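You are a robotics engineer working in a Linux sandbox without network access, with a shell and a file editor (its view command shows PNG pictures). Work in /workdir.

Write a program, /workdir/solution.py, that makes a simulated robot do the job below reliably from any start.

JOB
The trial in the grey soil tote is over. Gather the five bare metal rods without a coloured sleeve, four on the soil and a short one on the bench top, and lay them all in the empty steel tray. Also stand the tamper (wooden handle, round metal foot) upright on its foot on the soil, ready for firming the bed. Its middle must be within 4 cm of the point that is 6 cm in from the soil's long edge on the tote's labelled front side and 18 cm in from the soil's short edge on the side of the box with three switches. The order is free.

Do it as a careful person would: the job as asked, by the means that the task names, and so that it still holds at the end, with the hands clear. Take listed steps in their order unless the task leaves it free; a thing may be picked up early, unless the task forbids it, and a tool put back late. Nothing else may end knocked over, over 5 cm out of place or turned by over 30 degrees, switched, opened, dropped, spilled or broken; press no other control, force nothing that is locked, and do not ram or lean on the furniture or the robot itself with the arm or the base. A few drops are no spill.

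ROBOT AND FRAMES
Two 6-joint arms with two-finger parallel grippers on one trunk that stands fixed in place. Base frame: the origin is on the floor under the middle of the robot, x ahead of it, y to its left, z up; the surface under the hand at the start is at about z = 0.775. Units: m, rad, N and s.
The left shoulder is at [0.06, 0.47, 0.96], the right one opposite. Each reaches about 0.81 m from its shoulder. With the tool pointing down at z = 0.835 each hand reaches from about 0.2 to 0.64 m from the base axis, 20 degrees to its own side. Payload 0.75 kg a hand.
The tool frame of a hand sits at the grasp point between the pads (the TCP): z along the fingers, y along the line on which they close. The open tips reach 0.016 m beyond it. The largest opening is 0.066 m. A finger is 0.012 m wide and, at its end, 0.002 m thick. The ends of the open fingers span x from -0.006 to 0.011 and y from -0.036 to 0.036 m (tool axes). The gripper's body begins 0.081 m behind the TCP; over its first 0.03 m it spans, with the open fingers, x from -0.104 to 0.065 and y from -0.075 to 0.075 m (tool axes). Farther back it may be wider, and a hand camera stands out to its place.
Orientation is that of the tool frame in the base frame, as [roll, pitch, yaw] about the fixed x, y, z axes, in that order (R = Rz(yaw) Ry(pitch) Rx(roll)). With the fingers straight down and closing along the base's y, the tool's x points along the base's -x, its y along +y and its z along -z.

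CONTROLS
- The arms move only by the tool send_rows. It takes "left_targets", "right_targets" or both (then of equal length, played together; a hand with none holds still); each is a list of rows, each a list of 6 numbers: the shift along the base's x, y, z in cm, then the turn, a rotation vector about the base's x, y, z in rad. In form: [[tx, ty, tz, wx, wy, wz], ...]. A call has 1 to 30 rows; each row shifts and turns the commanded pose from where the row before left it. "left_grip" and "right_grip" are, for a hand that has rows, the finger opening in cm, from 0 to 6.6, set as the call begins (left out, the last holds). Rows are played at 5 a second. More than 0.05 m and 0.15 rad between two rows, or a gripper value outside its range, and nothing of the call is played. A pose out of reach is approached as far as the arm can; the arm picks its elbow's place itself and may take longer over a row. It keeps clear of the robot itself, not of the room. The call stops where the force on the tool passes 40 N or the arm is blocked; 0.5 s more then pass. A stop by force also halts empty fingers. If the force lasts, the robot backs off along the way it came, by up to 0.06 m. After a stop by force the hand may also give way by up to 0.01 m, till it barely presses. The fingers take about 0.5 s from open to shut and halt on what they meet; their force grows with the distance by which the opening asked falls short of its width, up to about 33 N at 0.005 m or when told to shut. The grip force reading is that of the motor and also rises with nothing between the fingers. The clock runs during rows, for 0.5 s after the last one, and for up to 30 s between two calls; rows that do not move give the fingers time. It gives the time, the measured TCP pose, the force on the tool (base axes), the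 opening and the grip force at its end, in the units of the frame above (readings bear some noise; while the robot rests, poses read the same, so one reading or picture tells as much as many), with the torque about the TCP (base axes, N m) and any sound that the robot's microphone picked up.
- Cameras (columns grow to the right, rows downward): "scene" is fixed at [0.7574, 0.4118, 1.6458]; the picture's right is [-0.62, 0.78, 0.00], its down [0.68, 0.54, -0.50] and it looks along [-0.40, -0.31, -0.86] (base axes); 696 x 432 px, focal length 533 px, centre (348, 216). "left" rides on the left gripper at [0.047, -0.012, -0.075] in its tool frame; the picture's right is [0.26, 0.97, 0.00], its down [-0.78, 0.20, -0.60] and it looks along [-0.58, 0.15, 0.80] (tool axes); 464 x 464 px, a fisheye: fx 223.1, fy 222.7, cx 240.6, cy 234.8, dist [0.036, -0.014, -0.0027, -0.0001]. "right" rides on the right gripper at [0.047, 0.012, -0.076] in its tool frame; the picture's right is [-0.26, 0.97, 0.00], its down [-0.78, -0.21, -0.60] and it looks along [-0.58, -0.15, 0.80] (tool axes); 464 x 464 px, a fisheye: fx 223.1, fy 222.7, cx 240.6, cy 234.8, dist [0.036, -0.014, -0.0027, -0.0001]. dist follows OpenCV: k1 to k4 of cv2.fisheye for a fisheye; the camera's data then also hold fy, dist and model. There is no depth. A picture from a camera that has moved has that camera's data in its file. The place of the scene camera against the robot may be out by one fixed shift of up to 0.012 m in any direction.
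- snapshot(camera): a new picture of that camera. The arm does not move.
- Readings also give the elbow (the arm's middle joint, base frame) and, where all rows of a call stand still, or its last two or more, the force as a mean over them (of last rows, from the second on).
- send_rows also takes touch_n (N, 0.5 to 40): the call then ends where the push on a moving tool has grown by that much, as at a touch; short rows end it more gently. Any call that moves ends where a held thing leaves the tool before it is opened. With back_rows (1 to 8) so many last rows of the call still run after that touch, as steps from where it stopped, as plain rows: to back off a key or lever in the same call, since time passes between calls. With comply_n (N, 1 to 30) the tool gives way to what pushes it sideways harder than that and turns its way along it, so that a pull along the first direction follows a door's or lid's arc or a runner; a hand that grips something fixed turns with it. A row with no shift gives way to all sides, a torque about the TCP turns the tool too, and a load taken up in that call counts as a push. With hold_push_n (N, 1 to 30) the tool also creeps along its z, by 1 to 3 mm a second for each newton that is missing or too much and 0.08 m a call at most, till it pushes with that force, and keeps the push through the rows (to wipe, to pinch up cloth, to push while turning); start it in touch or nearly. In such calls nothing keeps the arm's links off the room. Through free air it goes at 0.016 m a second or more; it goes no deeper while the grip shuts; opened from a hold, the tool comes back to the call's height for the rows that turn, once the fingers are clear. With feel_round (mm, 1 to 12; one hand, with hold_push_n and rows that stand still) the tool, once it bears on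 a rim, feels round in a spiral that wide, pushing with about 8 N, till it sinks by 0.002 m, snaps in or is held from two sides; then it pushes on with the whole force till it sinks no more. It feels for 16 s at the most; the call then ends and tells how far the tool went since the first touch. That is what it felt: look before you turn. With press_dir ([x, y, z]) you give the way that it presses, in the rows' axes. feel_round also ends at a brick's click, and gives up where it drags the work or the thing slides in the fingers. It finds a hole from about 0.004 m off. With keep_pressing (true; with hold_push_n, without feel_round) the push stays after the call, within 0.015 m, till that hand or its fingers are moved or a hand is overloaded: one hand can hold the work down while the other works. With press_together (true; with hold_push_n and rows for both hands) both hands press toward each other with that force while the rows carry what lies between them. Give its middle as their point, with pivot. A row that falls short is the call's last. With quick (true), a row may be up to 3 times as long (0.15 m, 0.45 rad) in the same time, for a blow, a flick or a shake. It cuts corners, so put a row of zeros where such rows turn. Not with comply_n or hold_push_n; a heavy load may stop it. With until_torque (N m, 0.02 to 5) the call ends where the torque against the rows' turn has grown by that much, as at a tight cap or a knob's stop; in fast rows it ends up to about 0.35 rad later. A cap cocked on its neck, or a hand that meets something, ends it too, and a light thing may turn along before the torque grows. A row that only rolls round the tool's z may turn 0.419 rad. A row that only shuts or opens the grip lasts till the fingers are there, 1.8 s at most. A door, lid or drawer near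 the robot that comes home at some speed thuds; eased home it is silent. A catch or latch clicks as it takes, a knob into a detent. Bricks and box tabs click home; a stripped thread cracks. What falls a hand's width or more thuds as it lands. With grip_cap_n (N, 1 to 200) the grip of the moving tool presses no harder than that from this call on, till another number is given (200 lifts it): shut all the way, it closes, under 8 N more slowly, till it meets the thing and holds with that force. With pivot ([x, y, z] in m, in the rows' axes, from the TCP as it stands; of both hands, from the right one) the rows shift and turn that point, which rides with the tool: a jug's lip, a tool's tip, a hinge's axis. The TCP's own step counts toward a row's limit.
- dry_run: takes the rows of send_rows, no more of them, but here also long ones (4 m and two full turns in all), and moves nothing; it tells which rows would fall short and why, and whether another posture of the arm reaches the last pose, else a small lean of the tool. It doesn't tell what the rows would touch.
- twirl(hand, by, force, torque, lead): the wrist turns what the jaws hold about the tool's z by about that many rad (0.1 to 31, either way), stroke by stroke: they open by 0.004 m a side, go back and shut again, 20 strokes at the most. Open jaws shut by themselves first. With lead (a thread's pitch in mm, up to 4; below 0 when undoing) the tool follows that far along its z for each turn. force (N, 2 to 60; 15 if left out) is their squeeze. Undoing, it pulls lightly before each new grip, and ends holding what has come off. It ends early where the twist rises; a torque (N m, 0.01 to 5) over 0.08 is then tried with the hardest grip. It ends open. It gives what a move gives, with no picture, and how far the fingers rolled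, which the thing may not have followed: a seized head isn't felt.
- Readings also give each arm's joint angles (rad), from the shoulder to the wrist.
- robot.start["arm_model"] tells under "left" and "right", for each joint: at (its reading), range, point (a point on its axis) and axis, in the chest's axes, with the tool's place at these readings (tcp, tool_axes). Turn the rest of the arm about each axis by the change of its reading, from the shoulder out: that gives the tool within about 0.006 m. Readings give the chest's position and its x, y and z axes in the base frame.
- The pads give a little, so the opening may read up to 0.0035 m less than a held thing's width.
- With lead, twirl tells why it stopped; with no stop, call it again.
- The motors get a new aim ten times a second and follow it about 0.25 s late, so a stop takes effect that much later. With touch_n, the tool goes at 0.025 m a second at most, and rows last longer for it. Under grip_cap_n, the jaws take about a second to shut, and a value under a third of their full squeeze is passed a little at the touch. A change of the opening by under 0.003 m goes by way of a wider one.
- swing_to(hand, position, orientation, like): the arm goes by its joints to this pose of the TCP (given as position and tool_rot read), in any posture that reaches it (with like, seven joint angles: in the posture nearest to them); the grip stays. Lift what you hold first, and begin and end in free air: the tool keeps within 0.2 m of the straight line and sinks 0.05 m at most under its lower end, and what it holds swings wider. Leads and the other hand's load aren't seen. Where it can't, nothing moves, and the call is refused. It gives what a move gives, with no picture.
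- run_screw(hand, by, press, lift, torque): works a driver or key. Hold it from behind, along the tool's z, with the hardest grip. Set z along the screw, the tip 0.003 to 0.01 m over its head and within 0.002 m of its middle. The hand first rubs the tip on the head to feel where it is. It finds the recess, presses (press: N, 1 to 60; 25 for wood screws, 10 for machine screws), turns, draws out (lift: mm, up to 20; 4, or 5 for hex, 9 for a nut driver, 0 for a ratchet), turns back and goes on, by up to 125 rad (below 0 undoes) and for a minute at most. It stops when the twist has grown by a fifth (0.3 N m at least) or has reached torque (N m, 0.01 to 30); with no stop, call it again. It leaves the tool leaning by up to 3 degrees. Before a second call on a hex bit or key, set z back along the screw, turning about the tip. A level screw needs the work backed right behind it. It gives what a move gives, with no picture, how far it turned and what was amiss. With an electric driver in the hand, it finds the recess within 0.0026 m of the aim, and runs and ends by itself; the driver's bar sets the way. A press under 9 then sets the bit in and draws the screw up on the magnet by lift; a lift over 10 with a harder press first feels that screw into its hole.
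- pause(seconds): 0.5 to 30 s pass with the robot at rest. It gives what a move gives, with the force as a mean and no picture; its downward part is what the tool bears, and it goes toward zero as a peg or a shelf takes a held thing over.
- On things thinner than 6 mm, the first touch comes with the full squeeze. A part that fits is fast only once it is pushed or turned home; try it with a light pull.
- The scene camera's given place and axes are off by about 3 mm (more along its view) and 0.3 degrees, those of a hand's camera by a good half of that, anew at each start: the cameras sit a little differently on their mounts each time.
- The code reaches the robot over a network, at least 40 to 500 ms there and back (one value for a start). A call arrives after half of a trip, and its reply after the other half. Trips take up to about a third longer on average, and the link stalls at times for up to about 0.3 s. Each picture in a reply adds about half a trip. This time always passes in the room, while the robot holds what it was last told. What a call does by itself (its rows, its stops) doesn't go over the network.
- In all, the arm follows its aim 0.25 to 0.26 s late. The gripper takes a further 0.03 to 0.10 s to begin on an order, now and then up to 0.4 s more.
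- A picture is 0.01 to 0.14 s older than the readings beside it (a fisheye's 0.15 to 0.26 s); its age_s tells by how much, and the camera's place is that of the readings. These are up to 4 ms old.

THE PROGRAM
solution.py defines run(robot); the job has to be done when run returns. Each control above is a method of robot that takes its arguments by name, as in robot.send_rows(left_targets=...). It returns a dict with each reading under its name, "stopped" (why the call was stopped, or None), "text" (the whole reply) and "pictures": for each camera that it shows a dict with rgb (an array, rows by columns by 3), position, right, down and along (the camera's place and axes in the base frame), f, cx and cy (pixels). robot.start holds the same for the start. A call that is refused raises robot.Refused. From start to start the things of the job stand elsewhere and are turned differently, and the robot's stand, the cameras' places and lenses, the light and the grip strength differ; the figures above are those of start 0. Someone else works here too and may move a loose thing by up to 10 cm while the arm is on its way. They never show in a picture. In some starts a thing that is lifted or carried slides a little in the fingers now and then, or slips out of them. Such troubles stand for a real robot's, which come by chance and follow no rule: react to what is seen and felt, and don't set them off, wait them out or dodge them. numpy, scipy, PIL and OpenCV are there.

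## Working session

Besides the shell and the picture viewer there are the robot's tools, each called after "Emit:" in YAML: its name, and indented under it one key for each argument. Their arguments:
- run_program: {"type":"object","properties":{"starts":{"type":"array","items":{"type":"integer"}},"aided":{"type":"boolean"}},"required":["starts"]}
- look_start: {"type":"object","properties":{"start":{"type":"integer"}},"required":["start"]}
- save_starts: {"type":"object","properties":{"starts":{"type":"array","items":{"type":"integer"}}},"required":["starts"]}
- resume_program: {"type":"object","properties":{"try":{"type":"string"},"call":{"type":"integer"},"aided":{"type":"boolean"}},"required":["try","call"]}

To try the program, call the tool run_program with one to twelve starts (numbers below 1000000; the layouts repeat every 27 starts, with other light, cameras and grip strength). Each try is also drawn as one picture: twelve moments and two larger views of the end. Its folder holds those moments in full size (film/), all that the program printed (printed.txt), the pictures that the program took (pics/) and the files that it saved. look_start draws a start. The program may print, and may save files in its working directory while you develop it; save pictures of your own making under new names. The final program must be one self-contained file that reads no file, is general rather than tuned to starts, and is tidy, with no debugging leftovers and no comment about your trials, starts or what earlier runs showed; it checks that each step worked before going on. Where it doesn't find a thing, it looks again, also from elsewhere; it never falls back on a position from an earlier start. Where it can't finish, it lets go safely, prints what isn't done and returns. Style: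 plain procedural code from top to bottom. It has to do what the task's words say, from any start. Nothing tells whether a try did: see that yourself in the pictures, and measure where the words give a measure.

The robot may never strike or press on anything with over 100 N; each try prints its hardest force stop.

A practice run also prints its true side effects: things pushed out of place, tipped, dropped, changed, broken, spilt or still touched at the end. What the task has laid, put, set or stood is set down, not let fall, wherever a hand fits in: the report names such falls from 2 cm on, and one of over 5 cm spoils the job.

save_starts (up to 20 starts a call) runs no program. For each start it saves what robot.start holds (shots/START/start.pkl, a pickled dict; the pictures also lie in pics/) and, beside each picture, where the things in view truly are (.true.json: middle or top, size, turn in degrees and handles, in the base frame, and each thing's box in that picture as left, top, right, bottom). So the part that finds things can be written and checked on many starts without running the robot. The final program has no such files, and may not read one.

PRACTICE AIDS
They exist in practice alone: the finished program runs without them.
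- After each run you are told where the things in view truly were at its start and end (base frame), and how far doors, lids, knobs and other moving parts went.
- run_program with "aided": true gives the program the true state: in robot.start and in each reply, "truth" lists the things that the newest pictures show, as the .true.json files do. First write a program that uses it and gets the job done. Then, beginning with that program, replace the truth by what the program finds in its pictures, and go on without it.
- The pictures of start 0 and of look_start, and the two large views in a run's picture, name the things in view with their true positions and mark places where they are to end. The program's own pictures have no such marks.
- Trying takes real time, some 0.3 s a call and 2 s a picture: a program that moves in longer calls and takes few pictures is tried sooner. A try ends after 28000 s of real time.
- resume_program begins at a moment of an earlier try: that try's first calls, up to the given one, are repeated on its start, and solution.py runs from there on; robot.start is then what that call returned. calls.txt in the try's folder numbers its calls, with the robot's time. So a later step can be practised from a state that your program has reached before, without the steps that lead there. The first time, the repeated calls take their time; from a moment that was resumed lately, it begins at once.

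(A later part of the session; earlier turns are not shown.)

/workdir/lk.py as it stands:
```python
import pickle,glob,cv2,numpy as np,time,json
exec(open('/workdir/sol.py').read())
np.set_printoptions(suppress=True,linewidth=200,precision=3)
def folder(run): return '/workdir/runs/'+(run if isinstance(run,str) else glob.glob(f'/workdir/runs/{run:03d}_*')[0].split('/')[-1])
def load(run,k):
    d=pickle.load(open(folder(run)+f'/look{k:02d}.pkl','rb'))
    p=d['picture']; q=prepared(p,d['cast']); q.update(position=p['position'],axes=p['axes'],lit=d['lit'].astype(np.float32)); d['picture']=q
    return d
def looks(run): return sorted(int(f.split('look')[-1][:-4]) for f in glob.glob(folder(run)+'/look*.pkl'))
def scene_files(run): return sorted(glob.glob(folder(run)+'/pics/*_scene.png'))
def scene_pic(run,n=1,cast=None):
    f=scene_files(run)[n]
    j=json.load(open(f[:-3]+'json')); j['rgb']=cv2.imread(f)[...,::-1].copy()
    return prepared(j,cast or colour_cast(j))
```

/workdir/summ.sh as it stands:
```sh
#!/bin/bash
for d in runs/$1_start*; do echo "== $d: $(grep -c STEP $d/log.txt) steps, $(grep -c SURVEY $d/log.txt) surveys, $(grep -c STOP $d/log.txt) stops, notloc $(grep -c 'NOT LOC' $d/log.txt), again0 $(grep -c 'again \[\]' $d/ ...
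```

Emit:
run_program:
  starts: [40,41,42,43,44,45,46,47,48,49,50,51]
  aided: true

```text
start 40: the program ran to its end; ended at 328 s after 176 calls; force stops 1, the hardest at 40 N; side effects: none; picture: runs/026_start40/film.png
truly, at the start (base frame, m): top metal rod middle [0.622, 0.255, 0.856], turned -87.0 degrees; steel tray top [0.366, 0.283, 0.778], turned -58.0 degrees; thick metal rod middle [0.625, 0.201, 0.857], turned -92.0 degrees; long metal rod middle [0.63, 0.14, 0.858], turned -86.0 degrees; bottom metal rod middle [0.626, 0.107, 0.857], turned -91.0 degrees; short metal rod middle [0.394, -0.067, 0.785], turned -90.0 degrees; soil tamper middle [0.356, 0.018, 0.843], turned -74.0 degrees; near soil patch top [0.605, 0.21, 0.848], turned -90.0 degrees; steel tray middle [0.366, 0.283, 0.787], turned -58.0 degrees
truly, at the end (base frame, m): top metal rod middle [0.328, 0.333, 0.789], turned -59.0 degrees; steel tray top [0.366, 0.283, 0.778], turned -58.0 degrees; thick metal rod middle [0.369, 0.287, 0.791], turned 122.0 degrees; long metal rod middle [0.321, 0.362, 0.791], turned 122.0 degrees; bottom metal rod middle [0.387, 0.256, 0.789], turned -57.0 degrees; short metal rod middle [0.399, 0.226, 0.789], turned 122.0 degrees; soil tamper middle [0.612, 0.216, 0.914], turned -40.0 degrees; near soil patch top [0.605, 0.21, 0.848], turned -90.0 degrees; steel tray middle [0.366, 0.283, 0.787], turned -58.0 degrees
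truly, parts that move: high spot switch turns from -18 (shut) to 18 (open) degrees: 18 at the start, 18 to 18 on the way, 18 at the end; light bar switch turns from -18 (shut) to 18 (open) degrees: 18 at the start, 18 to 18 on the way, 18 at the end
Done: the rods lie in the tray and the tamper stands on the soil.

start 41: the program ran to its end; ended at 365 s after 167 calls; force stops 0; side effects: none; picture: runs/026_start41/film.png
truly, at the start (base frame, m): top metal rod middle [0.622, 0.255, 0.856], turned -87.0 degrees; steel tray top [0.389, 0.187, 0.778], turned -175.0 degrees; thick metal rod middle [0.625, 0.201, 0.857], turned -92.0 degrees; long metal rod middle [0.63, 0.14, 0.858], turned -86.0 degrees; bottom metal rod middle [0.626, 0.107, 0.857], turned -91.0 degrees; short metal rod middle [0.394, -0.067, 0.785], turned -90.0 degrees; soil tamper middle [0.245, -0.073, 0.842], turned -108.0 degrees; near soil patch top [0.605, 0.21, 0.848], turned -90.0 degrees; steel tray middle [0.389, 0.187, 0.787], turned -175.0 degrees
truly, at the end (base frame, m): top metal rod middle [0.273, 0.178, 0.789], turned 14.0 degrees; steel tray top [0.39, 0.187, 0.778], turned -175.0 degrees; thick metal rod middle [0.339, 0.173, 0.791], turned 3.0 degrees; long metal rod middle [0.389, 0.183, 0.791], turned 4.0 degrees; bottom metal rod middle [0.436, 0.19, 0.789], turned 5.0 degrees; short metal rod middle [0.3, 0.185, 0.789], turned -176.0 degrees; soil tamper middle [0.613, 0.208, 0.914], turned -62.0 degrees; near soil patch top [0.605, 0.21, 0.848], turned -90.0 degrees
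truly, parts that move: high spot switch turns from -18 (shut) to 18 (open) degrees: 18 at the start, 18 to 18 on the way, 18 at the end; light bar switch turns from -18 (shut) to 18 (open) degrees: 18 at the start, 18 to 18 on the way, 18 at the end
Done: the rods lie in the tray and the tamper stands on the soil.

start 42: the program ran to its end; ended at 259 s after 160 calls; force stops 0; side effects: none; picture: runs/026_start42/film.png
truly, at the start (base frame, m): top metal rod middle [0.622, 0.305, 0.856], turned -87.0 degrees; steel tray top [0.345, 0.185, 0.778], turned 112.0 degrees; thick metal rod middle [0.625, 0.251, 0.857], turned -92.0 degrees; long metal rod middle [0.631, 0.19, 0.858], turned -86.0 degrees; bottom metal rod middle [0.626, 0.157, 0.857], turned -91.0 degrees; short metal rod middle [0.394, -0.017, 0.785], turned -90.0 degrees; soil tamper middle [0.268, -0.061, 0.842], turned 1.0 degrees; near soil patch top [0.605, 0.26, 0.848], turned -90.0 degrees; steel tray middle [0.345, 0.185, 0.787], turned 112.0 degrees
truly, at the end (base frame, m): top metal rod middle [0.305, 0.297, 0.789], turned 73.0 degrees; steel tray top [0.346, 0.183, 0.778], turned 112.0 degrees; thick metal rod middle [0.327, 0.228, 0.791], turned -69.0 degrees; long metal rod middle [0.343, 0.182, 0.791], turned 112.0 degrees; bottom metal rod middle [0.364, 0.138, 0.789], turned 111.0 degrees; short metal rod middle [0.386, 0.085, 0.789], turned -68.0 degrees; soil tamper middle [0.608, 0.257, 0.914], turned 44.0 degrees; near soil patch top [0.605, 0.26, 0.848], turned -90.0 degrees
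truly, parts that move: high spot switch turns from -18 (shut) to 18 (open) degrees: 18 at the start, 18 to 18 on the way, 18 at the end; light bar switch turns from -18 (shut) to 18 (open) degrees: 18 at the start, 18 to 18 on the way, 18 at the end
Done: the rods lie in the tray and the tamper stands on the soil.

start 43: the program ran to its end; ended at 290 s after 175 calls; force stops 1, the hardest at 40 N; side effects: none; picture: runs/026_start43/film.png
truly, at the start (base frame, m): top metal rod middle [0.622, 0.256, 0.856], turned -87.0 degrees; steel tray top [0.371, 0.259, 0.778], turned -90.0 degrees; thick metal rod middle [0.625, 0.201, 0.857], turned -92.0 degrees; long metal rod middle [0.63, 0.14, 0.858], turned -86.0 degrees; bottom metal rod middle [0.626, 0.108, 0.857], turned -91.0 degrees; short metal rod middle [0.394, -0.067, 0.785], turned -90.0 degrees; soil tamper middle [0.245, -0.101, 0.842], turned -175.0 degrees; near soil patch top [0.605, 0.21, 0.848], turned -90.0 degrees; steel tray middle [0.371, 0.259, 0.787], turned -90.0 degrees
truly, at the end (base frame, m): top metal rod middle [0.366, 0.361, 0.789], turned -91.0 degrees; steel tray top [0.371, 0.25, 0.778], turned -90.0 degrees; thick metal rod middle [0.366, 0.312, 0.791], turned -89.0 degrees; long metal rod middle [0.373, 0.255, 0.791], turned 89.0 degrees; bottom metal rod middle [0.372, 0.212, 0.789], turned 91.0 degrees; short metal rod middle [0.373, 0.163, 0.789], turned -90.0 degrees; soil tamper middle [0.609, 0.213, 0.914], turned -127.0 degrees; near soil patch top [0.605, 0.21, 0.848], turned -90.0 degrees; steel tray middle [0.371, 0.25, 0.787], turned -90.0 degrees
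truly, parts that move: high spot switch turns from -18 (shut) to 18 (open) degrees: 18 at the start, 18 to 18 on the way, 18 at the end; light bar switch turns from -18 (shut) to 18 (open) degrees: 18 at the start, 18 to 18 on the way, 18 at the end
Done: the rods lie in the tray and the tamper stands on the soil.

start 44: the program ran to its end; ended at 278 s after 163 calls; force stops 0; side effects: none; picture: runs/026_start44/film.png
truly, at the start (base frame, m): top metal rod middle [0.622, 0.305, 0.856], turned -87.0 degrees; steel tray top [0.387, 0.256, 0.778], turned -106.0 degrees; thick metal rod middle [0.625, 0.251, 0.857], turned -92.0 degrees; long metal rod middle [0.631, 0.19, 0.858], turned -86.0 degrees; bottom metal rod middle [0.626, 0.157, 0.857], turned -91.0 degrees; short metal rod middle [0.394, -0.017, 0.785], turned -90.0 degrees; soil tamper middle [0.378, -0.091, 0.842], turned 20.0 degrees; near soil patch top [0.605, 0.26, 0.848], turned -90.0 degrees; steel tray middle [0.387, 0.256, 0.787], turned -106.0 degrees
truly, at the end (base frame, m): top metal rod middle [0.411, 0.344, 0.789], turned -106.0 degrees; steel tray top [0.384, 0.247, 0.778], turned -105.0 degrees; thick metal rod middle [0.397, 0.294, 0.791], turned -105.0 degrees; long metal rod middle [0.373, 0.195, 0.791], turned 75.0 degrees; bottom metal rod middle [0.387, 0.249, 0.789], turned 72.0 degrees; short metal rod middle [0.359, 0.147, 0.789], turned -105.0 degrees; soil tamper middle [0.608, 0.258, 0.914], turned 59.0 degrees; near soil patch top [0.605, 0.26, 0.848], turned -90.0 degrees
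truly, parts that move: high spot switch turns from -18 (shut) to 18 (open) degrees: 18 at the start, 18 to 18 on the way, 18 at the end; light bar switch turns from -18 (shut) to 18 (open) degrees: 18 at the start, 18 to 18 on the way, 18 at the end
Done: the rods lie in the tray and the tamper stands on the soil.

start 45: the program ran to its end; ended at 282 s after 168 calls; force stops 0; side effects: none; picture: runs/026_start45/film.png
truly, at the start (base frame, m): top metal rod middle [0.622, 0.255, 0.856], turned -87.0 degrees; steel tray top [0.323, 0.252, 0.778], turned -103.0 degrees; thick metal rod middle [0.625, 0.201, 0.857], turned -92.0 degrees; long metal rod middle [0.63, 0.14, 0.858], turned -86.0 degrees; bottom metal rod middle [0.626, 0.107, 0.857], turned -91.0 degrees; short metal rod middle [0.394, -0.067, 0.785], turned -90.0 degrees; soil tamper middle [0.251, -0.141, 0.842], turned 72.0 degrees; near soil patch top [0.605, 0.21, 0.848], turned -90.0 degrees; steel tray middle [0.323, 0.252, 0.787], turned -103.0 degrees; soil probe middle [0.61, 0.55, 0.785], turned 0.0 degrees; high spot switch middle [0.68, 0.629, 0.84], turned to 18.0 degrees (shut -18.0, open 18.0); light bar switch middle [0.68, 0.69, 0.84], turned to 18.0 degrees (shut -18.0, open 18.0)
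truly, at the end (base frame, m): top metal rod middle [0.325, 0.247, 0.789], turned -104.0 degrees; steel tray top [0.323, 0.252, 0.778], turned -103.0 degrees; thick metal rod middle [0.34, 0.345, 0.79], turned 76.0 degrees; long metal rod middle [0.327, 0.301, 0.79], turned 76.0 degrees; bottom metal rod middle [0.305, 0.201, 0.789], turned 76.0 degrees; short metal rod middle [0.3, 0.164, 0.789], turned -109.0 degrees; soil tamper middle [0.609, 0.21, 0.914], turned 122.0 degrees; near soil patch top [0.605, 0.21, 0.848], turned -90.0 degrees; steel tray middle [0.323, 0.252, 0.787], turned -103.0 degrees
truly, parts that move: high spot switch turns from -18 (shut) to 18 (open) degrees: 18 at the start, 18 to 18 on the way, 18 at the end; light bar switch turns from -18 (shut) to 18 (open) degrees: 18 at the start, 18 to 18 on the way, 18 at the end
Done: the rods lie in the tray and the tamper stands on the soil.

start 46: the program ran to its end; ended at 279 s after 167 calls; force stops 0; side effects: none; picture: runs/026_start46/film.png
truly, at the start (base frame, m): top metal rod middle [0.622, 0.305, 0.856], turned -87.0 degrees; steel tray top [0.368, 0.167, 0.778], turned 29.0 degrees; thick metal rod middle [0.625, 0.251, 0.857], turned -92.0 degrees; long metal rod middle [0.631, 0.19, 0.858], turned -86.0 degrees; bottom metal rod middle [0.626, 0.157, 0.857], turned -91.0 degrees; short metal rod middle [0.394, -0.017, 0.785], turned -90.0 degrees; soil tamper middle [0.352, -0.085, 0.842], turned 162.0 degrees; near soil patch top [0.605, 0.26, 0.848], turned -90.0 degrees; steel tray middle [0.368, 0.167, 0.787], turned 29.0 degrees
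truly, at the end (base frame, m): top metal rod middle [0.454, 0.217, 0.789], turned -151.0 degrees; steel tray top [0.364, 0.166, 0.778], turned 29.0 degrees; thick metal rod middle [0.402, 0.189, 0.791], turned -151.0 degrees; long metal rod middle [0.363, 0.167, 0.791], turned 28.0 degrees; bottom metal rod middle [0.326, 0.148, 0.789], turned 28.0 degrees; short metal rod middle [0.277, 0.118, 0.789], turned -150.0 degrees; soil tamper middle [0.608, 0.258, 0.914], turned -156.0 degrees; near soil patch top [0.605, 0.26, 0.848], turned -90.0 degrees
truly, parts that move: high spot switch turns from -18 (shut) to 18 (open) degrees: 18 at the start, 18 to 18 on the way, 18 at the end; light bar switch turns from -18 (shut) to 18 (open) degrees: 18 at the start, 18 to 18 on the way, 18 at the end
Done: the rods lie in the tray and the tamper stands on the soil.

start 47: the program ran to its end; ended at 380 s after 210 calls; force stops 0; side effects: none; picture: runs/026_start47/film.png
truly, at the start (base frame, m): top metal rod middle [0.672, 0.305, 0.856], turned -87.0 degrees; steel tray top [0.392, 0.271, 0.778], turned -162.0 degrees; thick metal rod middle [0.675, 0.251, 0.857], turned -92.0 degrees; long metal rod middle [0.681, 0.19, 0.858], turned -86.0 degrees; bottom metal rod middle [0.676, 0.157, 0.857], turned -91.0 degrees; short metal rod middle [0.444, -0.017, 0.785], turned -90.0 degrees; soil tamper middle [0.334, -0.131, 0.842], turned -163.0 degrees; near soil patch top [0.655, 0.26, 0.848], turned -90.0 degrees; steel tray middle [0.392, 0.271, 0.787], turned -162.0 degrees
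truly, at the end (base frame, m): top metal rod middle [0.299, 0.239, 0.789], turned 16.0 degrees; steel tray top [0.391, 0.271, 0.778], turned -161.0 degrees; thick metal rod middle [0.344, 0.255, 0.791], turned 18.0 degrees; long metal rod middle [0.39, 0.272, 0.791], turned 18.0 degrees; bottom metal rod middle [0.434, 0.289, 0.789], turned 20.0 degrees; short metal rod middle [0.493, 0.312, 0.789], turned 19.0 degrees; soil tamper middle [0.662, 0.253, 0.914], turned -117.0 degrees; near soil patch top [0.655, 0.26, 0.848], turned -90.0 degrees; steel tray middle [0.391, 0.271, 0.787], turned -161.0 degrees
truly, parts that move: high spot switch turns from -18 (shut) to 18 (open) degrees: 18 at the start, 18 to 18 on the way, 18 at the end
Done: the rods lie in the tray and the tamper stands on the soil.

start 48: the program ran to its end; ended at 258 s after 159 calls; force stops 0; side effects: none; picture: runs/026_start48/film.png
truly, at the start (base frame, m): top metal rod middle [0.622, 0.305, 0.856], turned -87.0 degrees; steel tray top [0.347, 0.215, 0.778], turned 92.0 degrees; thick metal rod middle [0.625, 0.251, 0.857], turned -92.0 degrees; long metal rod middle [0.631, 0.19, 0.858], turned -86.0 degrees; bottom metal rod middle [0.626, 0.157, 0.857], turned -91.0 degrees; short metal rod middle [0.394, -0.017, 0.785], turned -90.0 degrees; soil tamper middle [0.241, -0.024, 0.842], turned -91.0 degrees; near soil patch top [0.605, 0.26, 0.848], turned -90.0 degrees; steel tray middle [0.347, 0.215, 0.787], turned 92.0 degrees
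truly, at the end (base frame, m): top metal rod middle [0.347, 0.312, 0.789], turned -88.0 degrees; steel tray top [0.347, 0.213, 0.778], turned 92.0 degrees; thick metal rod middle [0.345, 0.273, 0.791], turned -88.0 degrees; long metal rod middle [0.346, 0.218, 0.79], turned 92.0 degrees; bottom metal rod middle [0.351, 0.166, 0.789], turned 92.0 degrees; short metal rod middle [0.35, 0.125, 0.789], turned -88.0 degrees; soil tamper middle [0.612, 0.263, 0.914], turned -42.0 degrees; near soil patch top [0.605, 0.26, 0.848], turned -90.0 degrees
truly, parts that move: high spot switch turns from -18 (shut) to 18 (open) degrees: 18 at the start, 18 to 18 on the way, 18 at the end; light bar switch turns from -18 (shut) to 18 (open) degrees: 18 at the start, 18 to 18 on the way, 18 at the end
Done: the rods lie in the tray and the tamper stands on the soil.

start 49: the program ran to its end; ended at 331 s after 176 calls; force stops 0; side effects: none; picture: runs/026_start49/film.png
truly, at the start (base frame, m): top metal rod middle [0.622, 0.255, 0.856], turned -87.0 degrees; steel tray top [0.363, 0.213, 0.778], turned -81.0 degrees; thick metal rod middle [0.625, 0.201, 0.857], turned -92.0 degrees; long metal rod middle [0.63, 0.14, 0.858], turned -86.0 degrees; bottom metal rod middle [0.626, 0.107, 0.857], turned -91.0 degrees; short metal rod middle [0.394, -0.067, 0.785], turned -90.0 degrees; soil tamper middle [0.272, -0.057, 0.842], turned 19.0 degrees; near soil patch top [0.605, 0.21, 0.848], turned -90.0 degrees; steel tray middle [0.363, 0.213, 0.787], turned -81.0 degrees
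truly, at the end (base frame, m): top metal rod middle [0.352, 0.309, 0.789], turned -80.0 degrees; steel tray top [0.364, 0.211, 0.778], turned -81.0 degrees; thick metal rod middle [0.36, 0.272, 0.791], turned -80.0 degrees; long metal rod middle [0.363, 0.214, 0.79], turned 99.0 degrees; bottom metal rod middle [0.369, 0.166, 0.789], turned 99.0 degrees; short metal rod middle [0.382, 0.127, 0.789], turned 100.0 degrees; soil tamper middle [0.608, 0.203, 0.914], turned 56.0 degrees; near soil patch top [0.605, 0.21, 0.848], turned -90.0 degrees
truly, parts that move: high spot switch turns from -18 (shut) to 18 (open) degrees: 18 at the start, 18 to 18 on the way, 18 at the end; light bar switch turns from -18 (shut) to 18 (open) degrees: 18 at the start, 18 to 18 on the way, 18 at the end
Done: the rods lie in the tray and the tamper stands on the soil.

start 50: the program ran to its end; ended at 269 s after 159 calls; force stops 0; side effects: none; picture: runs/026_start50/film.png
truly, at the start (base frame, m): top metal rod middle [0.622, 0.306, 0.856], turned -87.0 degrees; steel tray top [0.328, 0.272, 0.778], turned -82.0 degrees; thick metal rod middle [0.625, 0.251, 0.857], turned -92.0 degrees; long metal rod middle [0.63, 0.19, 0.858], turned -86.0 degrees; bottom metal rod middle [0.626, 0.158, 0.857], turned -91.0 degrees; short metal rod middle [0.394, -0.017, 0.785], turned -90.0 degrees; soil tamper middle [0.393, 0.058, 0.842], turned 175.0 degrees; near soil patch top [0.605, 0.26, 0.848], turned -90.0 degrees; steel tray middle [0.328, 0.272, 0.787], turned -82.0 degrees
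truly, at the end (base frame, m): top metal rod middle [0.321, 0.338, 0.789], turned 88.0 degrees; steel tray top [0.328, 0.267, 0.778], turned -82.0 degrees; thick metal rod middle [0.324, 0.28, 0.791], turned -77.0 degrees; long metal rod middle [0.335, 0.224, 0.791], turned 96.0 degrees; bottom metal rod middle [0.34, 0.173, 0.789], turned 98.0 degrees; short metal rod middle [0.329, 0.376, 0.789], turned -81.0 degrees; soil tamper middle [0.609, 0.26, 0.914], turned -156.0 degrees; near soil patch top [0.605, 0.26, 0.848], turned -90.0 degrees; steel tray middle [0.328, 0.267, 0.787], turned -82.0 degrees
truly, parts that move: high spot switch turns from -18 (shut) to 18 (open) degrees: 18 at the start, 18 to 18 on the way, 18 at the end; light bar switch turns from -18 (shut) to 18 (open) degrees: 18 at the start, 18 to 18 on the way, 18 at the end
Done: the rods lie in the tray and the tamper stands on the soil.

start 51: the program ran to its end; ended at 295 s after 181 calls; force stops 1, the hardest at 40 N; side effects: none; picture: runs/026_start51/film.png
truly, at the start (base frame, m): top metal rod middle [0.672, 0.306, 0.856], turned -87.0 degrees; steel tray top [0.406, 0.18, 0.778], turned 12.0 degrees; thick metal rod middle [0.675, 0.251, 0.857], turned -92.0 degrees; long metal rod middle [0.68, 0.19, 0.858], turned -86.0 degrees; bottom metal rod middle [0.676, 0.158, 0.857], turned -91.0 degrees; short metal rod middle [0.444, -0.017, 0.785], turned -90.0 degrees; soil tamper middle [0.392, -0.154, 0.842], turned -96.0 degrees; near soil patch top [0.655, 0.26, 0.848], turned -90.0 degrees; steel tray middle [0.406, 0.18, 0.787], turned 12.0 degrees
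truly, at the end (base frame, m): top metal rod middle [0.307, 0.159, 0.789], turned 11.0 degrees; steel tray top [0.399, 0.181, 0.778], turned 12.0 degrees; thick metal rod middle [0.346, 0.17, 0.791], turned 12.0 degrees; long metal rod middle [0.393, 0.177, 0.791], turned 12.0 degrees; bottom metal rod middle [0.431, 0.19, 0.789], turned 13.0 degrees; short metal rod middle [0.489, 0.204, 0.789], turned -166.0 degrees; soil tamper middle [0.645, 0.266, 0.914], turned 3.0 degrees; near soil patch top [0.655, 0.26, 0.848], turned -90.0 degrees
truly, parts that move: high spot switch turns from -18 (shut) to 18 (open) degrees: 18 at the start, 18 to 18 on the way, 18 at the end; light bar switch turns from -18 (shut) to 18 (open) degrees: 18 at the start, 18 to 18 on the way, 18 at the end
Done: the rods lie in the tray and the tamper stands on the soil.
```

```bash
cd /workdir && ./summ.sh 026
```

```text
== runs/026_start40: 6 steps, 1 surveys, 1 stops, notloc 0, again0 0,    tote [0.732 0.103 0.005] 0.42 
245:  276.8 l n2 [384 -62 798] [  0 -10  25] L0.564 F [-1  3 -2] g22.0  STOP row 1 (left hand): the force on the tool passed its limit a 
== runs/026_start41: 6 steps, 1 surveys, 0 stops, notloc 0, again0 0,    tote [0.737 0.091 0.   ] 0.29 
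== runs/026_start42: 6 steps, 1 surveys, 0 stops, notloc 0, again0 0,    tote [0.746 0.138 0.005] 0.81 
== runs/026_start43: 6 steps, 1 surveys, 1 stops, notloc 0, again0 0,    tote [0.74  0.112 0.   ] 0.52 
172:  166.4 l n2 [615 117 861] [-181    5  -34] L0.564 F [ 3 -3  1] g23.8  STOP row 1 (left hand): the force on the tool passed its limit a 
== runs/026_start44: 6 steps, 1 surveys, 0 stops, notloc 0, again0 0,    tote [0.742 0.15  0.   ] 0.41 
== runs/026_start45: 6 steps, 1 surveys, 0 stops, notloc 0, again0 0,    tote [0.732 0.095 0.   ] 0.55 
== runs/026_start46: 6 steps, 1 surveys, 0 stops, notloc 0, again0 0,    tote [ 0.738  0.152 -0.008] 0.41 
== runs/026_start47: 7 steps, 2 surveys, 0 stops, notloc 0, again0 0,    tote [ 0.778  0.125 -0.002] 0.3 
== runs/026_start48: 6 steps, 1 surveys, 0 stops, notloc 0, again0 0,    tote [0.743 0.141 0.   ] 0.53 
== runs/026_start49: 6 steps, 1 surveys, 0 stops, notloc 0, again0 0,    tote [ 0.739  0.088 -0.002] 0.51 
== runs/026_start50: 6 steps, 1 surveys, 0 stops, notloc 0, again0 0,    tote [0.746 0.146 0.002] 0.55 
== runs/026_start51: 6 steps, 1 surveys, 1 stops, notloc 2, again0 0,    tote [0.786 0.155 0.   ] 0.45 
218:  215.6 l n2 [447  -9 796] [  0 -11  20] L0.564 F [ 2 -3  1] g14.9  STOP row 1 (left hand): the force on the tool passed its limit a 
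```

```bash
cd /workdir && python - <<'EOF'
import cv2,glob,numpy as np
ims=[cv2.imread(sorted(glob.glob(f'runs/026_start{s}/pics/*_scene.png'))[1]) for s in (41,47,42,51)]
cv2.imwrite('v/a.png',np.vstack([np.hstack(ims[:2]),np.hstack(ims[2:])]))
EOF
grep -n "STEP\|SURVEY\|tamper (" runs/026_start47/log.txt | cut -c1-200; grep -n -B6 -A6 "NOT LOC" runs/026_start51/log.txt | cut -c1-200;  grep -n "STEP\|SURVEY" -A1 runs/026_start41/log.txt | cut -c1-160
```

```text
13:   tamper ([ 306. -162.  775.] [0. 0. 1.]) 0.775 0.82
21:STEP left (660 298 7 L130 w14 s0.99 ny g0.848) [ 0.653  0.297  0.864 -3.02  -0.    -0.4  ] 0.45
66:STEP left (663 240 -1 L132 w11 s0.86 ny g0.848) [ 0.658  0.24   0.863 -3.151 -0.    -0.6  ] 0.63
128:STEP left (669 178 3 L146 w15 s0.99 ny g0.848) [ 0.661  0.177  0.862 -3.082 -0.    -0.75 ] 1.53
195:STEP left (665 146 -0 L136 w15 s0.99 ny g0.848) [ 0.665  0.146  0.863 -3.147  0.09  -0.75 ] 2.16
239:STEP left (422 -35 3 L112 w14 s0.92 yy g0.775) [ 0.433 -0.033  0.796  0.049 -0.27   0.3  ] 0.58
248:SURVEY
254:   tamper ([ 306. -162.  775.] [0. 0. 1.]) 0.775 0.82
258:STEP left tamper [ 0.308 -0.167  0.874 -1.2    0.     0.7  ] 0.42
261:   tamper ([ 315. -155.  775.] [0. 0. 1.]) 0.775 0.91
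293:   tamper ([646. 244. 848.] [0. 0. 1.]) 0.848 0.9
294:STEP left (422 -36 2 L112 w13 s0.94 yy g0.775) [ 0.423 -0.034  0.794 -3.099  0.27  -0.25 ] 2.65
357:SURVEY
361:   tamper ([649. 246. 848.] [0. 0. 1.]) 0.848 0.74
274-  270.3 l n3 [ 564  127 1045] [-26   6  54] L0.506 F [ 16 -16  -2] g27.1   
275-          TRUE soil tamper [ 551.  124. 1008.  -30.   11.]
276-  272.6 l n9 [ 655  273 1044] [ 7  0 62] L0.509 F [ 2 -1  4] g27.1   
277-          TRUE soil tamper [642. 265. 999.   3.   1.]
278-  273.8 l n3 [ 656  272 1016] [ 8  0 63] L0.502 F [ 2 -3  4] g27.1   
279-          TRUE soil tamper [644. 265. 971.   3.   2.]
280:      look17 off [ 3.9 17.5  7.4] slack [-4.2 -3.   1.1] 8 NOT LOCATED
281-  276.6 l n4 [657 270 978] [ 7  0 63] L0.492 F [ 2 -3  3] g27.1   
282-          TRUE soil tamper [644. 265. 932.   3.   2.]
283-  280.4 l n16 [658 271 960] [ 7  0 64] L0.487 F [ 2 -1  9] g27.1 HP  
284-          TRUE soil tamper [645. 266. 914.   3.   1.]
285-  283.0 l n10 [658 271 960] [ 7  0 64] L0.487 F [ 0  1 10] g27.1 HP  
286-   down [ 0.4 -0.1 13.   5.6  3.5 13. ]
287-  283.7 l n1 [658 271 960] [ 7  0 64] L0.487 F [-2  2  5] g27.1   
288-  284.9 l n3 [656 271 954] [ 8  1 63] L0.487 F [-6  1  3] g66.1   
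289-  286.5 l n5 [657 271 995] [ 7  2 61] L0.500 F [ 0  1 -8] g66.1   
290:      look18 off [ 3.9 17.5  7.4] slack [-4.2 -3.   1.1] 3 NOT LOCATED
291-   tamper ([666. 277. 848.] [0. 0. 1.]) 0.848 0.77
292-SURVEY
293-  289.3 l n3 [ 660  268 1049] [ 6  2 62] L0.519 F [-1  2 -8] g66.1   
294-  292.9 l n15 [ 309  547 1100] [-1  0 13] L0.396 F [ 2 -1 -8] g66.1   
295-  294.0 l n3 [ 314  546 1081] [1 1 8] L0.394 F [0 1 5] g66.1   
296-  295.2 l n3 [ 274  579 1076] [-1  1  0] L0.389 F [7 1 4] g66.1   
25:STEP left (619 251 4 L132 w14 s0.96 ny g0.848) [ 0.621  0.252  0.868  0.067 -0.09   0.3  ] 0.23
26-   24.0 l n8 [618 258 959] [ 3 -8 19] L0.565 F [-15   5  -1] g66.0   
--
69:STEP left (624 197 -2 L140 w14 s0.93 ny g0.848) [ 0.616  0.197  0.864 -3.184 -0.    -0.45 ] 0.43
70-   81.8 l n29 [614 199 955] [-183    0  -31] L0.557 F [-19  12  -4] g65.7   
--
111:STEP left (626 136 4 L146 w13 s0.92 ny g0.848) [ 0.618  0.136  0.864 -3.07   0.09  -0.6  ] 0.75
112-  141.5 l n28 [614 146 966] [-176    7  -39] L0.560 F [-9  6  1] g65.7   
--
153:STEP left (621 104 -2 L136 w12 s0.88 ny g0.848) [ 0.617  0.105  0.864 -3.176  0.09  -0.65 ] 0.99
154-  201.2 l n29 [615 119 969] [-182    6  -41] L0.566 F [-24  19  -4] g66.1   
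--
195:STEP left (389 -75 1 L112 w11 s0.94 yy g0.775) [ 0.399 -0.073  0.796  0.013 -0.27   0.3  ] 0.65
196-  257.3 l n9 [394 -40 899] [ -1 -17  18] L0.546 F [-12  20   0] g66.1   
--
236:STEP left tamper [ 0.234 -0.084  0.873 -1.266  0.     0.5  ] 0.17
237-  312.6 l n13 [227 -52 967] [-73   1  27] L0.492 F [-4 12  0] g66.0   
--
270:SURVEY
271-  356.7 l n3 [ 611  203 1045] [-26   0  32] L0.572 F [ -3   2 -10] g65.7   
```

View /workdir/v/a.png

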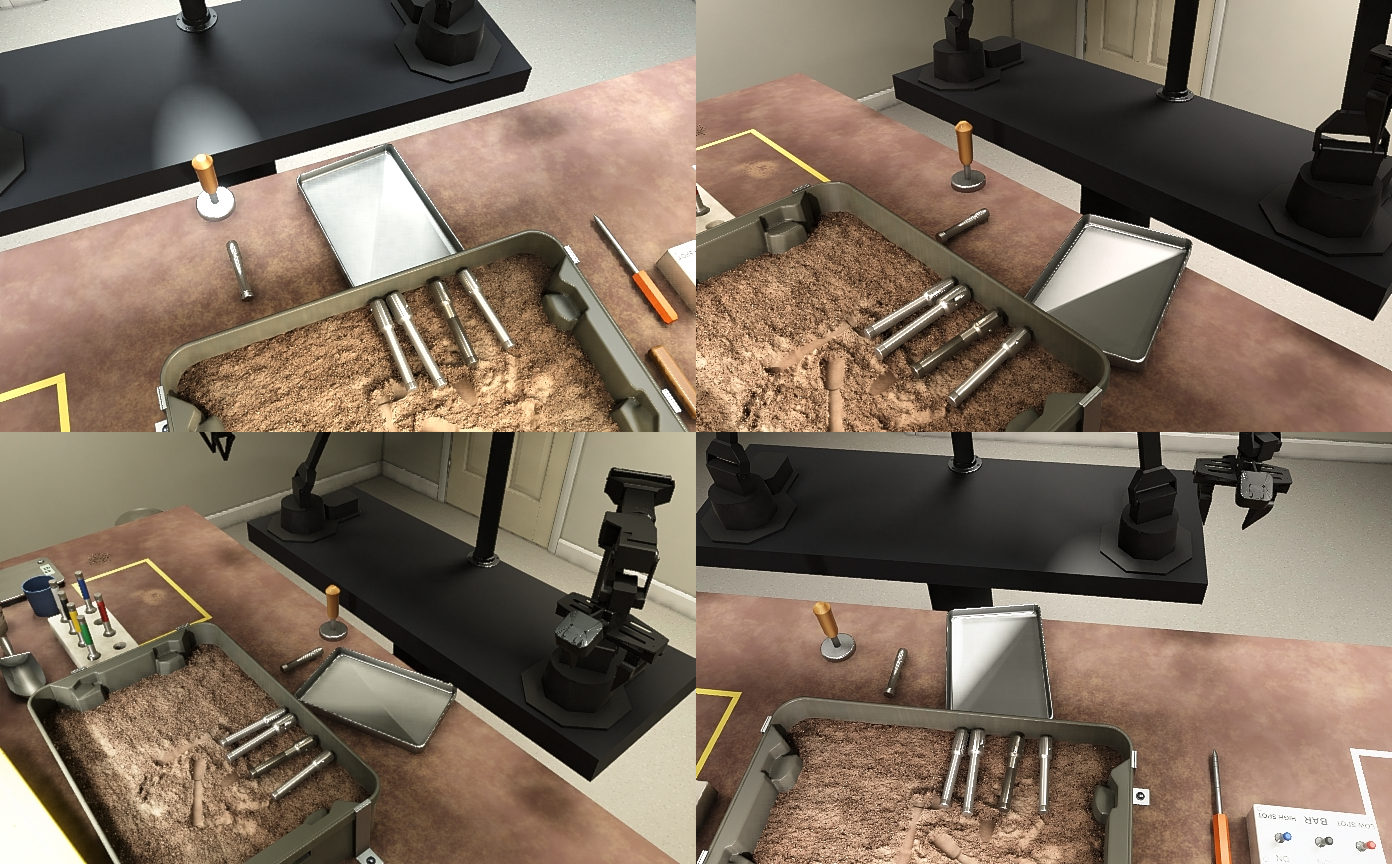

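```bash
cd /workdir && ls shots | tr '\n' ' '; cat t_tote2.py; sed -n 239,250p runs/026_start47/log.txt | cut -c1-200
```

```text
0 1 10 11 12 13 14 15 16 17 18 19 2 20 21 22 23 24 25 26 27 28 29 3 30 31 32 33 34 35 36 37 38 39 4 5 6 7 8 9 from lk import *
for s in (0,1,2,3,4,5,6,7,8):
    st=pickle.load(open(f'shots/{s}/start.pkl','rb'))
    row=[]
    for cam in ('scene','left','right'):
        raw=st['pictures'][cam]; p=prepared(raw,colour_cast(raw))
        t,q=find_tote(p); row.append('%s %s %.2f'%(cam,np.round(t,3),q))
    print(s,' | '.join(row), np.round(st['left_position'],2), np.round(st['right_position'],2))
STEP left (422 -35 3 L112 w14 s0.92 yy g0.775) [ 0.433 -0.033  0.796  0.049 -0.27   0.3  ] 0.58
  250.6 l n10 [428   0 897] [  6 -14  16] L0.545 F [-11  15   0] g65.9   
      look15 off [-20.3 -16.8   8.9] slack [-4.  -1.2 -0.5] (85, 90) 
   again ['(430 -35 180 L122 w15 s0.97 yy g0.775)']
   grasp [ 0.431 -0.034  0.795 -0.003 -0.09   0.45 ] 0.29 (430 -35 180 L122 w15 s0.97 yy g0.775)
  254.3 l n5 [432 -30 846] [ 0 -6 26] L0.561 F [-12  20   2] g36.1   
  255.6 l n3 [432 -31 823] [ 0 -5 26] L0.563 F [-6 10  4] g36.1   
  257.2 l n5 [432 -36 806] [ 0 -6 26] L0.563 F [-9 12 16] g37.2   
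  259.0 l n6 [427 -27 825] [-1 -3 24] L0.562 F [ 4 -5 -7] g35.9   
SURVEY
  260.1 l n2 [428 -27 849] [-1 -3 24] L0.565 F [-1  1 -8] g35.9   
  264.9 l n21 [ 272  573 1113] [-2 -3  7] L0.424 F [-7 -5 -8] g35.9   
```

Emit:
save_starts:
  starts: [1000,1001,1002,1003,1004,1005,1006,1007,1008,1009,1010,1011,1012,1013,1014,1015,1016,1017,1018,1019]

```text
shots/1000: start.pkl, pics/000_scene.true.json, pics/000_right.true.json, pics/000_left.true.json
shots/1001: start.pkl, pics/000_scene.true.json, pics/000_right.true.json, pics/000_left.true.json
shots/1002: start.pkl, pics/000_scene.true.json, pics/000_right.true.json, pics/000_left.true.json
shots/1003: start.pkl, pics/000_scene.true.json, pics/000_right.true.json, pics/000_left.true.json
shots/1004: start.pkl, pics/000_scene.true.json, pics/000_right.true.json, pics/000_left.true.json
shots/1005: start.pkl, pics/000_scene.true.json, pics/000_right.true.json, pics/000_left.true.json
shots/1006: start.pkl, pics/000_scene.true.json, pics/000_right.true.json, pics/000_left.true.json
shots/1007: start.pkl, pics/000_scene.true.json, pics/000_right.true.json, pics/000_left.true.json
shots/1008: start.pkl, pics/000_scene.true.json, pics/000_right.true.json, pics/000_left.true.json
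shots/1009: start.pkl, pics/000_scene.true.json, pics/000_right.true.json, pics/000_left.true.json
shots/1010: start.pkl, pics/000_scene.true.json, pics/000_right.true.json, pics/000_left.true.json
shots/1011: start.pkl, pics/000_scene.true.json, pics/000_right.true.json, pics/000_left.true.json
shots/1012: start.pkl, pics/000_scene.true.json, pics/000_right.true.json, pics/000_left.true.json
shots/1013: start.pkl, pics/000_scene.true.json, pics/000_right.true.json, pics/000_left.true.json
shots/1014: start.pkl, pics/000_scene.true.json, pics/000_right.true.json, pics/000_left.true.json
shots/1015: start.pkl, pics/000_scene.true.json, pics/000_right.true.json, pics/000_left.true.json
shots/1016: start.pkl, pics/000_scene.true.json, pics/000_right.true.json, pics/000_left.true.json
shots/1017: start.pkl, pics/000_scene.true.json, pics/000_right.true.json, pics/000_left.true.json
shots/1018: start.pkl, pics/000_scene.true.json, pics/000_right.true.json, pics/000_left.true.json
shots/1019: start.pkl, pics/000_scene.true.json, pics/000_right.true.json, pics/000_left.true.json
```

Emit:
save_starts:
  starts: [1020,1021,1022,1023,1024,1025,1026,1027,1028,1029,1030,1031,1032,1033,1034,1035,1036,1037,1038,1039]

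```text
shots/1020: start.pkl, pics/000_scene.true.json, pics/000_right.true.json, pics/000_left.true.json
shots/1021: start.pkl, pics/000_scene.true.json, pics/000_right.true.json, pics/000_left.true.json
shots/1022: start.pkl, pics/000_scene.true.json, pics/000_right.true.json, pics/000_left.true.json
shots/1023: start.pkl, pics/000_scene.true.json, pics/000_right.true.json, pics/000_left.true.json
shots/1024: start.pkl, pics/000_scene.true.json, pics/000_right.true.json, pics/000_left.true.json
shots/1025: start.pkl, pics/000_scene.true.json, pics/000_right.true.json, pics/000_left.true.json
shots/1026: start.pkl, pics/000_scene.true.json, pics/000_right.true.json, pics/000_left.true.json
shots/1027: start.pkl, pics/000_scene.true.json, pics/000_right.true.json, pics/000_left.true.json
shots/1028: start.pkl, pics/000_scene.true.json, pics/000_right.true.json, pics/000_left.true.json
shots/1029: start.pkl, pics/000_scene.true.json, pics/000_right.true.json, pics/000_left.true.json
shots/1030: start.pkl, pics/000_scene.true.json, pics/000_right.true.json, pics/000_left.true.json
shots/1031: start.pkl, pics/000_scene.true.json, pics/000_right.true.json, pics/000_left.true.json
shots/1032: start.pkl, pics/000_scene.true.json, pics/000_right.true.json, pics/000_left.true.json
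shots/1033: start.pkl, pics/000_scene.true.json, pics/000_right.true.json, pics/000_left.true.json
shots/1034: start.pkl, pics/000_scene.true.json, pics/000_right.true.json, pics/000_left.true.json
shots/1035: start.pkl, pics/000_scene.true.json, pics/000_right.true.json, pics/000_left.true.json
shots/1036: start.pkl, pics/000_scene.true.json, pics/000_right.true.json, pics/000_left.true.json
shots/1037: start.pkl, pics/000_scene.true.json, pics/000_right.true.json, pics/000_left.true.json
shots/1038: start.pkl, pics/000_scene.true.json, pics/000_right.true.json, pics/000_left.true.json
shots/1039: start.pkl, pics/000_scene.true.json, pics/000_right.true.json, pics/000_left.true.json
```

Emit:
save_starts:
  starts: [1040,1041,1042,1043,1044,1045,1046,1047,1048,1049,1050,1051,1052,1053,1054,1055,1056,1057,1058,1059]

```text
shots/1040: start.pkl, pics/000_scene.true.json, pics/000_right.true.json, pics/000_left.true.json
shots/1041: start.pkl, pics/000_scene.true.json, pics/000_right.true.json, pics/000_left.true.json
shots/1042: start.pkl, pics/000_scene.true.json, pics/000_right.true.json, pics/000_left.true.json
shots/1043: start.pkl, pics/000_scene.true.json, pics/000_right.true.json, pics/000_left.true.json
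shots/1044: start.pkl, pics/000_scene.true.json, pics/000_right.true.json, pics/000_left.true.json
shots/1045: start.pkl, pics/000_scene.true.json, pics/000_right.true.json, pics/000_left.true.json
shots/1046: start.pkl, pics/000_scene.true.json, pics/000_right.true.json, pics/000_left.true.json
shots/1047: start.pkl, pics/000_scene.true.json, pics/000_right.true.json, pics/000_left.true.json
shots/1048: start.pkl, pics/000_scene.true.json, pics/000_right.true.json, pics/000_left.true.json
shots/1049: start.pkl, pics/000_scene.true.json, pics/000_right.true.json, pics/000_left.true.json
shots/1050: start.pkl, pics/000_scene.true.json, pics/000_right.true.json, pics/000_left.true.json
shots/1051: start.pkl, pics/000_scene.true.json, pics/000_right.true.json, pics/000_left.true.json
shots/1052: start.pkl, pics/000_scene.true.json, pics/000_right.true.json, pics/000_left.true.json
shots/1053: start.pkl, pics/000_scene.true.json, pics/000_right.true.json, pics/000_left.true.json
shots/1054: start.pkl, pics/000_scene.true.json, pics/000_right.true.json, pics/000_left.true.json
shots/1055: start.pkl, pics/000_scene.true.json, pics/000_right.true.json, pics/000_left.true.json
shots/1056: start.pkl, pics/000_scene.true.json, pics/000_right.true.json, pics/000_left.true.json
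shots/1057: start.pkl, pics/000_scene.true.json, pics/000_right.true.json, pics/000_left.true.json
shots/1058: start.pkl, pics/000_scene.true.json, pics/000_right.true.json, pics/000_left.true.json
shots/1059: start.pkl, pics/000_scene.true.json, pics/000_right.true.json, pics/000_left.true.json
```

```bash
cd /workdir && python -c "
import json;d=json.load(open('shots/1000/pics/000_scene.true.json'));print(type(d)); print(str(d)[:1500])"; cat t_scene2.py | head -40
```

```text
<class 'dict'>
{'time_s': 0.0, 'things': [{'name': 'top metal rod', 'centre': [0.622, 0.306, 0.856], 'size': [0.023, 0.023, 0.128], 'yaw': -87.0, 'tilt': 87, 'foot_top_z': [0.838, 0.874], 'box': [292, 327, 360, 414]}, {'name': 'steel tray', 'top': [0.363, 0.257, 0.778], 'size': [0.28, 0.18], 'yaw': -169.0}, {'name': 'thick metal rod', 'centre': [0.625, 0.251, 0.857], 'size': [0.025, 0.025, 0.129], 'yaw': -92.0, 'tilt': 89, 'foot_top_z': [0.841, 0.874], 'box': [249, 312, 329, 391]}, {'name': 'long metal rod', 'centre': [0.63, 0.19, 0.858], 'size': [0.026, 0.026, 0.146], 'yaw': -86.0, 'tilt': 90, 'foot_top_z': [0.844, 0.872], 'box': [207, 291, 291, 376]}, {'name': 'bottom metal rod', 'centre': [0.626, 0.158, 0.857], 'size': [0.022, 0.022, 0.136], 'yaw': -91.0, 'tilt': 90, 'foot_top_z': [0.845, 0.869], 'box': [192, 285, 273, 357]}, {'name': 'short metal rod', 'centre': [0.394, -0.017, 0.785], 'size': [0.02, 0.02, 0.112], 'yaw': -90.0, 'tilt': 90, 'foot_top_z': [0.774, 0.795], 'box': [234, 211, 282, 247]}, {'name': 'soil tamper', 'centre': [0.363, -0.1, 0.842], 'size': [0.07, 0.07, 0.135], 'yaw': -168.0, 'tilt': 0, 'foot_top_z': [0.775, 0.91], 'box': [218, 147, 256, 222]}, {'name': 'near soil patch', 'top': [0.605, 0.26, 0.848], 'size': [0.2, 0.07], 'yaw': -90.0}, {'name': 'steel tray', 'centre': [0.363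, 0.257, 0.787], 'size': [0.3, 0.2, 0.025], 'yaw': -169.0, 'tilt': 0, 'foot_top_z': [0.775, 0.8], 'box': [322, 209, 480, 344]}]}
from lk import *
import sys
old={}; exec(open('exp/sol_019.py').read(),old)
for run in sorted(glob.glob('runs/%s_start*'%sys.argv[1])):
    run=run.split('/')[-1]
    w=load(run,1)['world']
    for n in (2,-1):
        p=scene_pic(run,n); w2=dict(w) if n==2 else load(run,looks(run)[-1])['world']
        o=[]
        for f in (find_rods,):
            fs=[r for g,a in search_areas(w2,p).items() for r in f(p,w2,g,*a,0.0015)]
            o.append(' '.join('%d/%d/%.2f'%(r['length']*1000,r['width']*1000,r['purity']) for r in fs).ljust(90))
        print(run[4:],n,*o,sep='|',flush=True)
```

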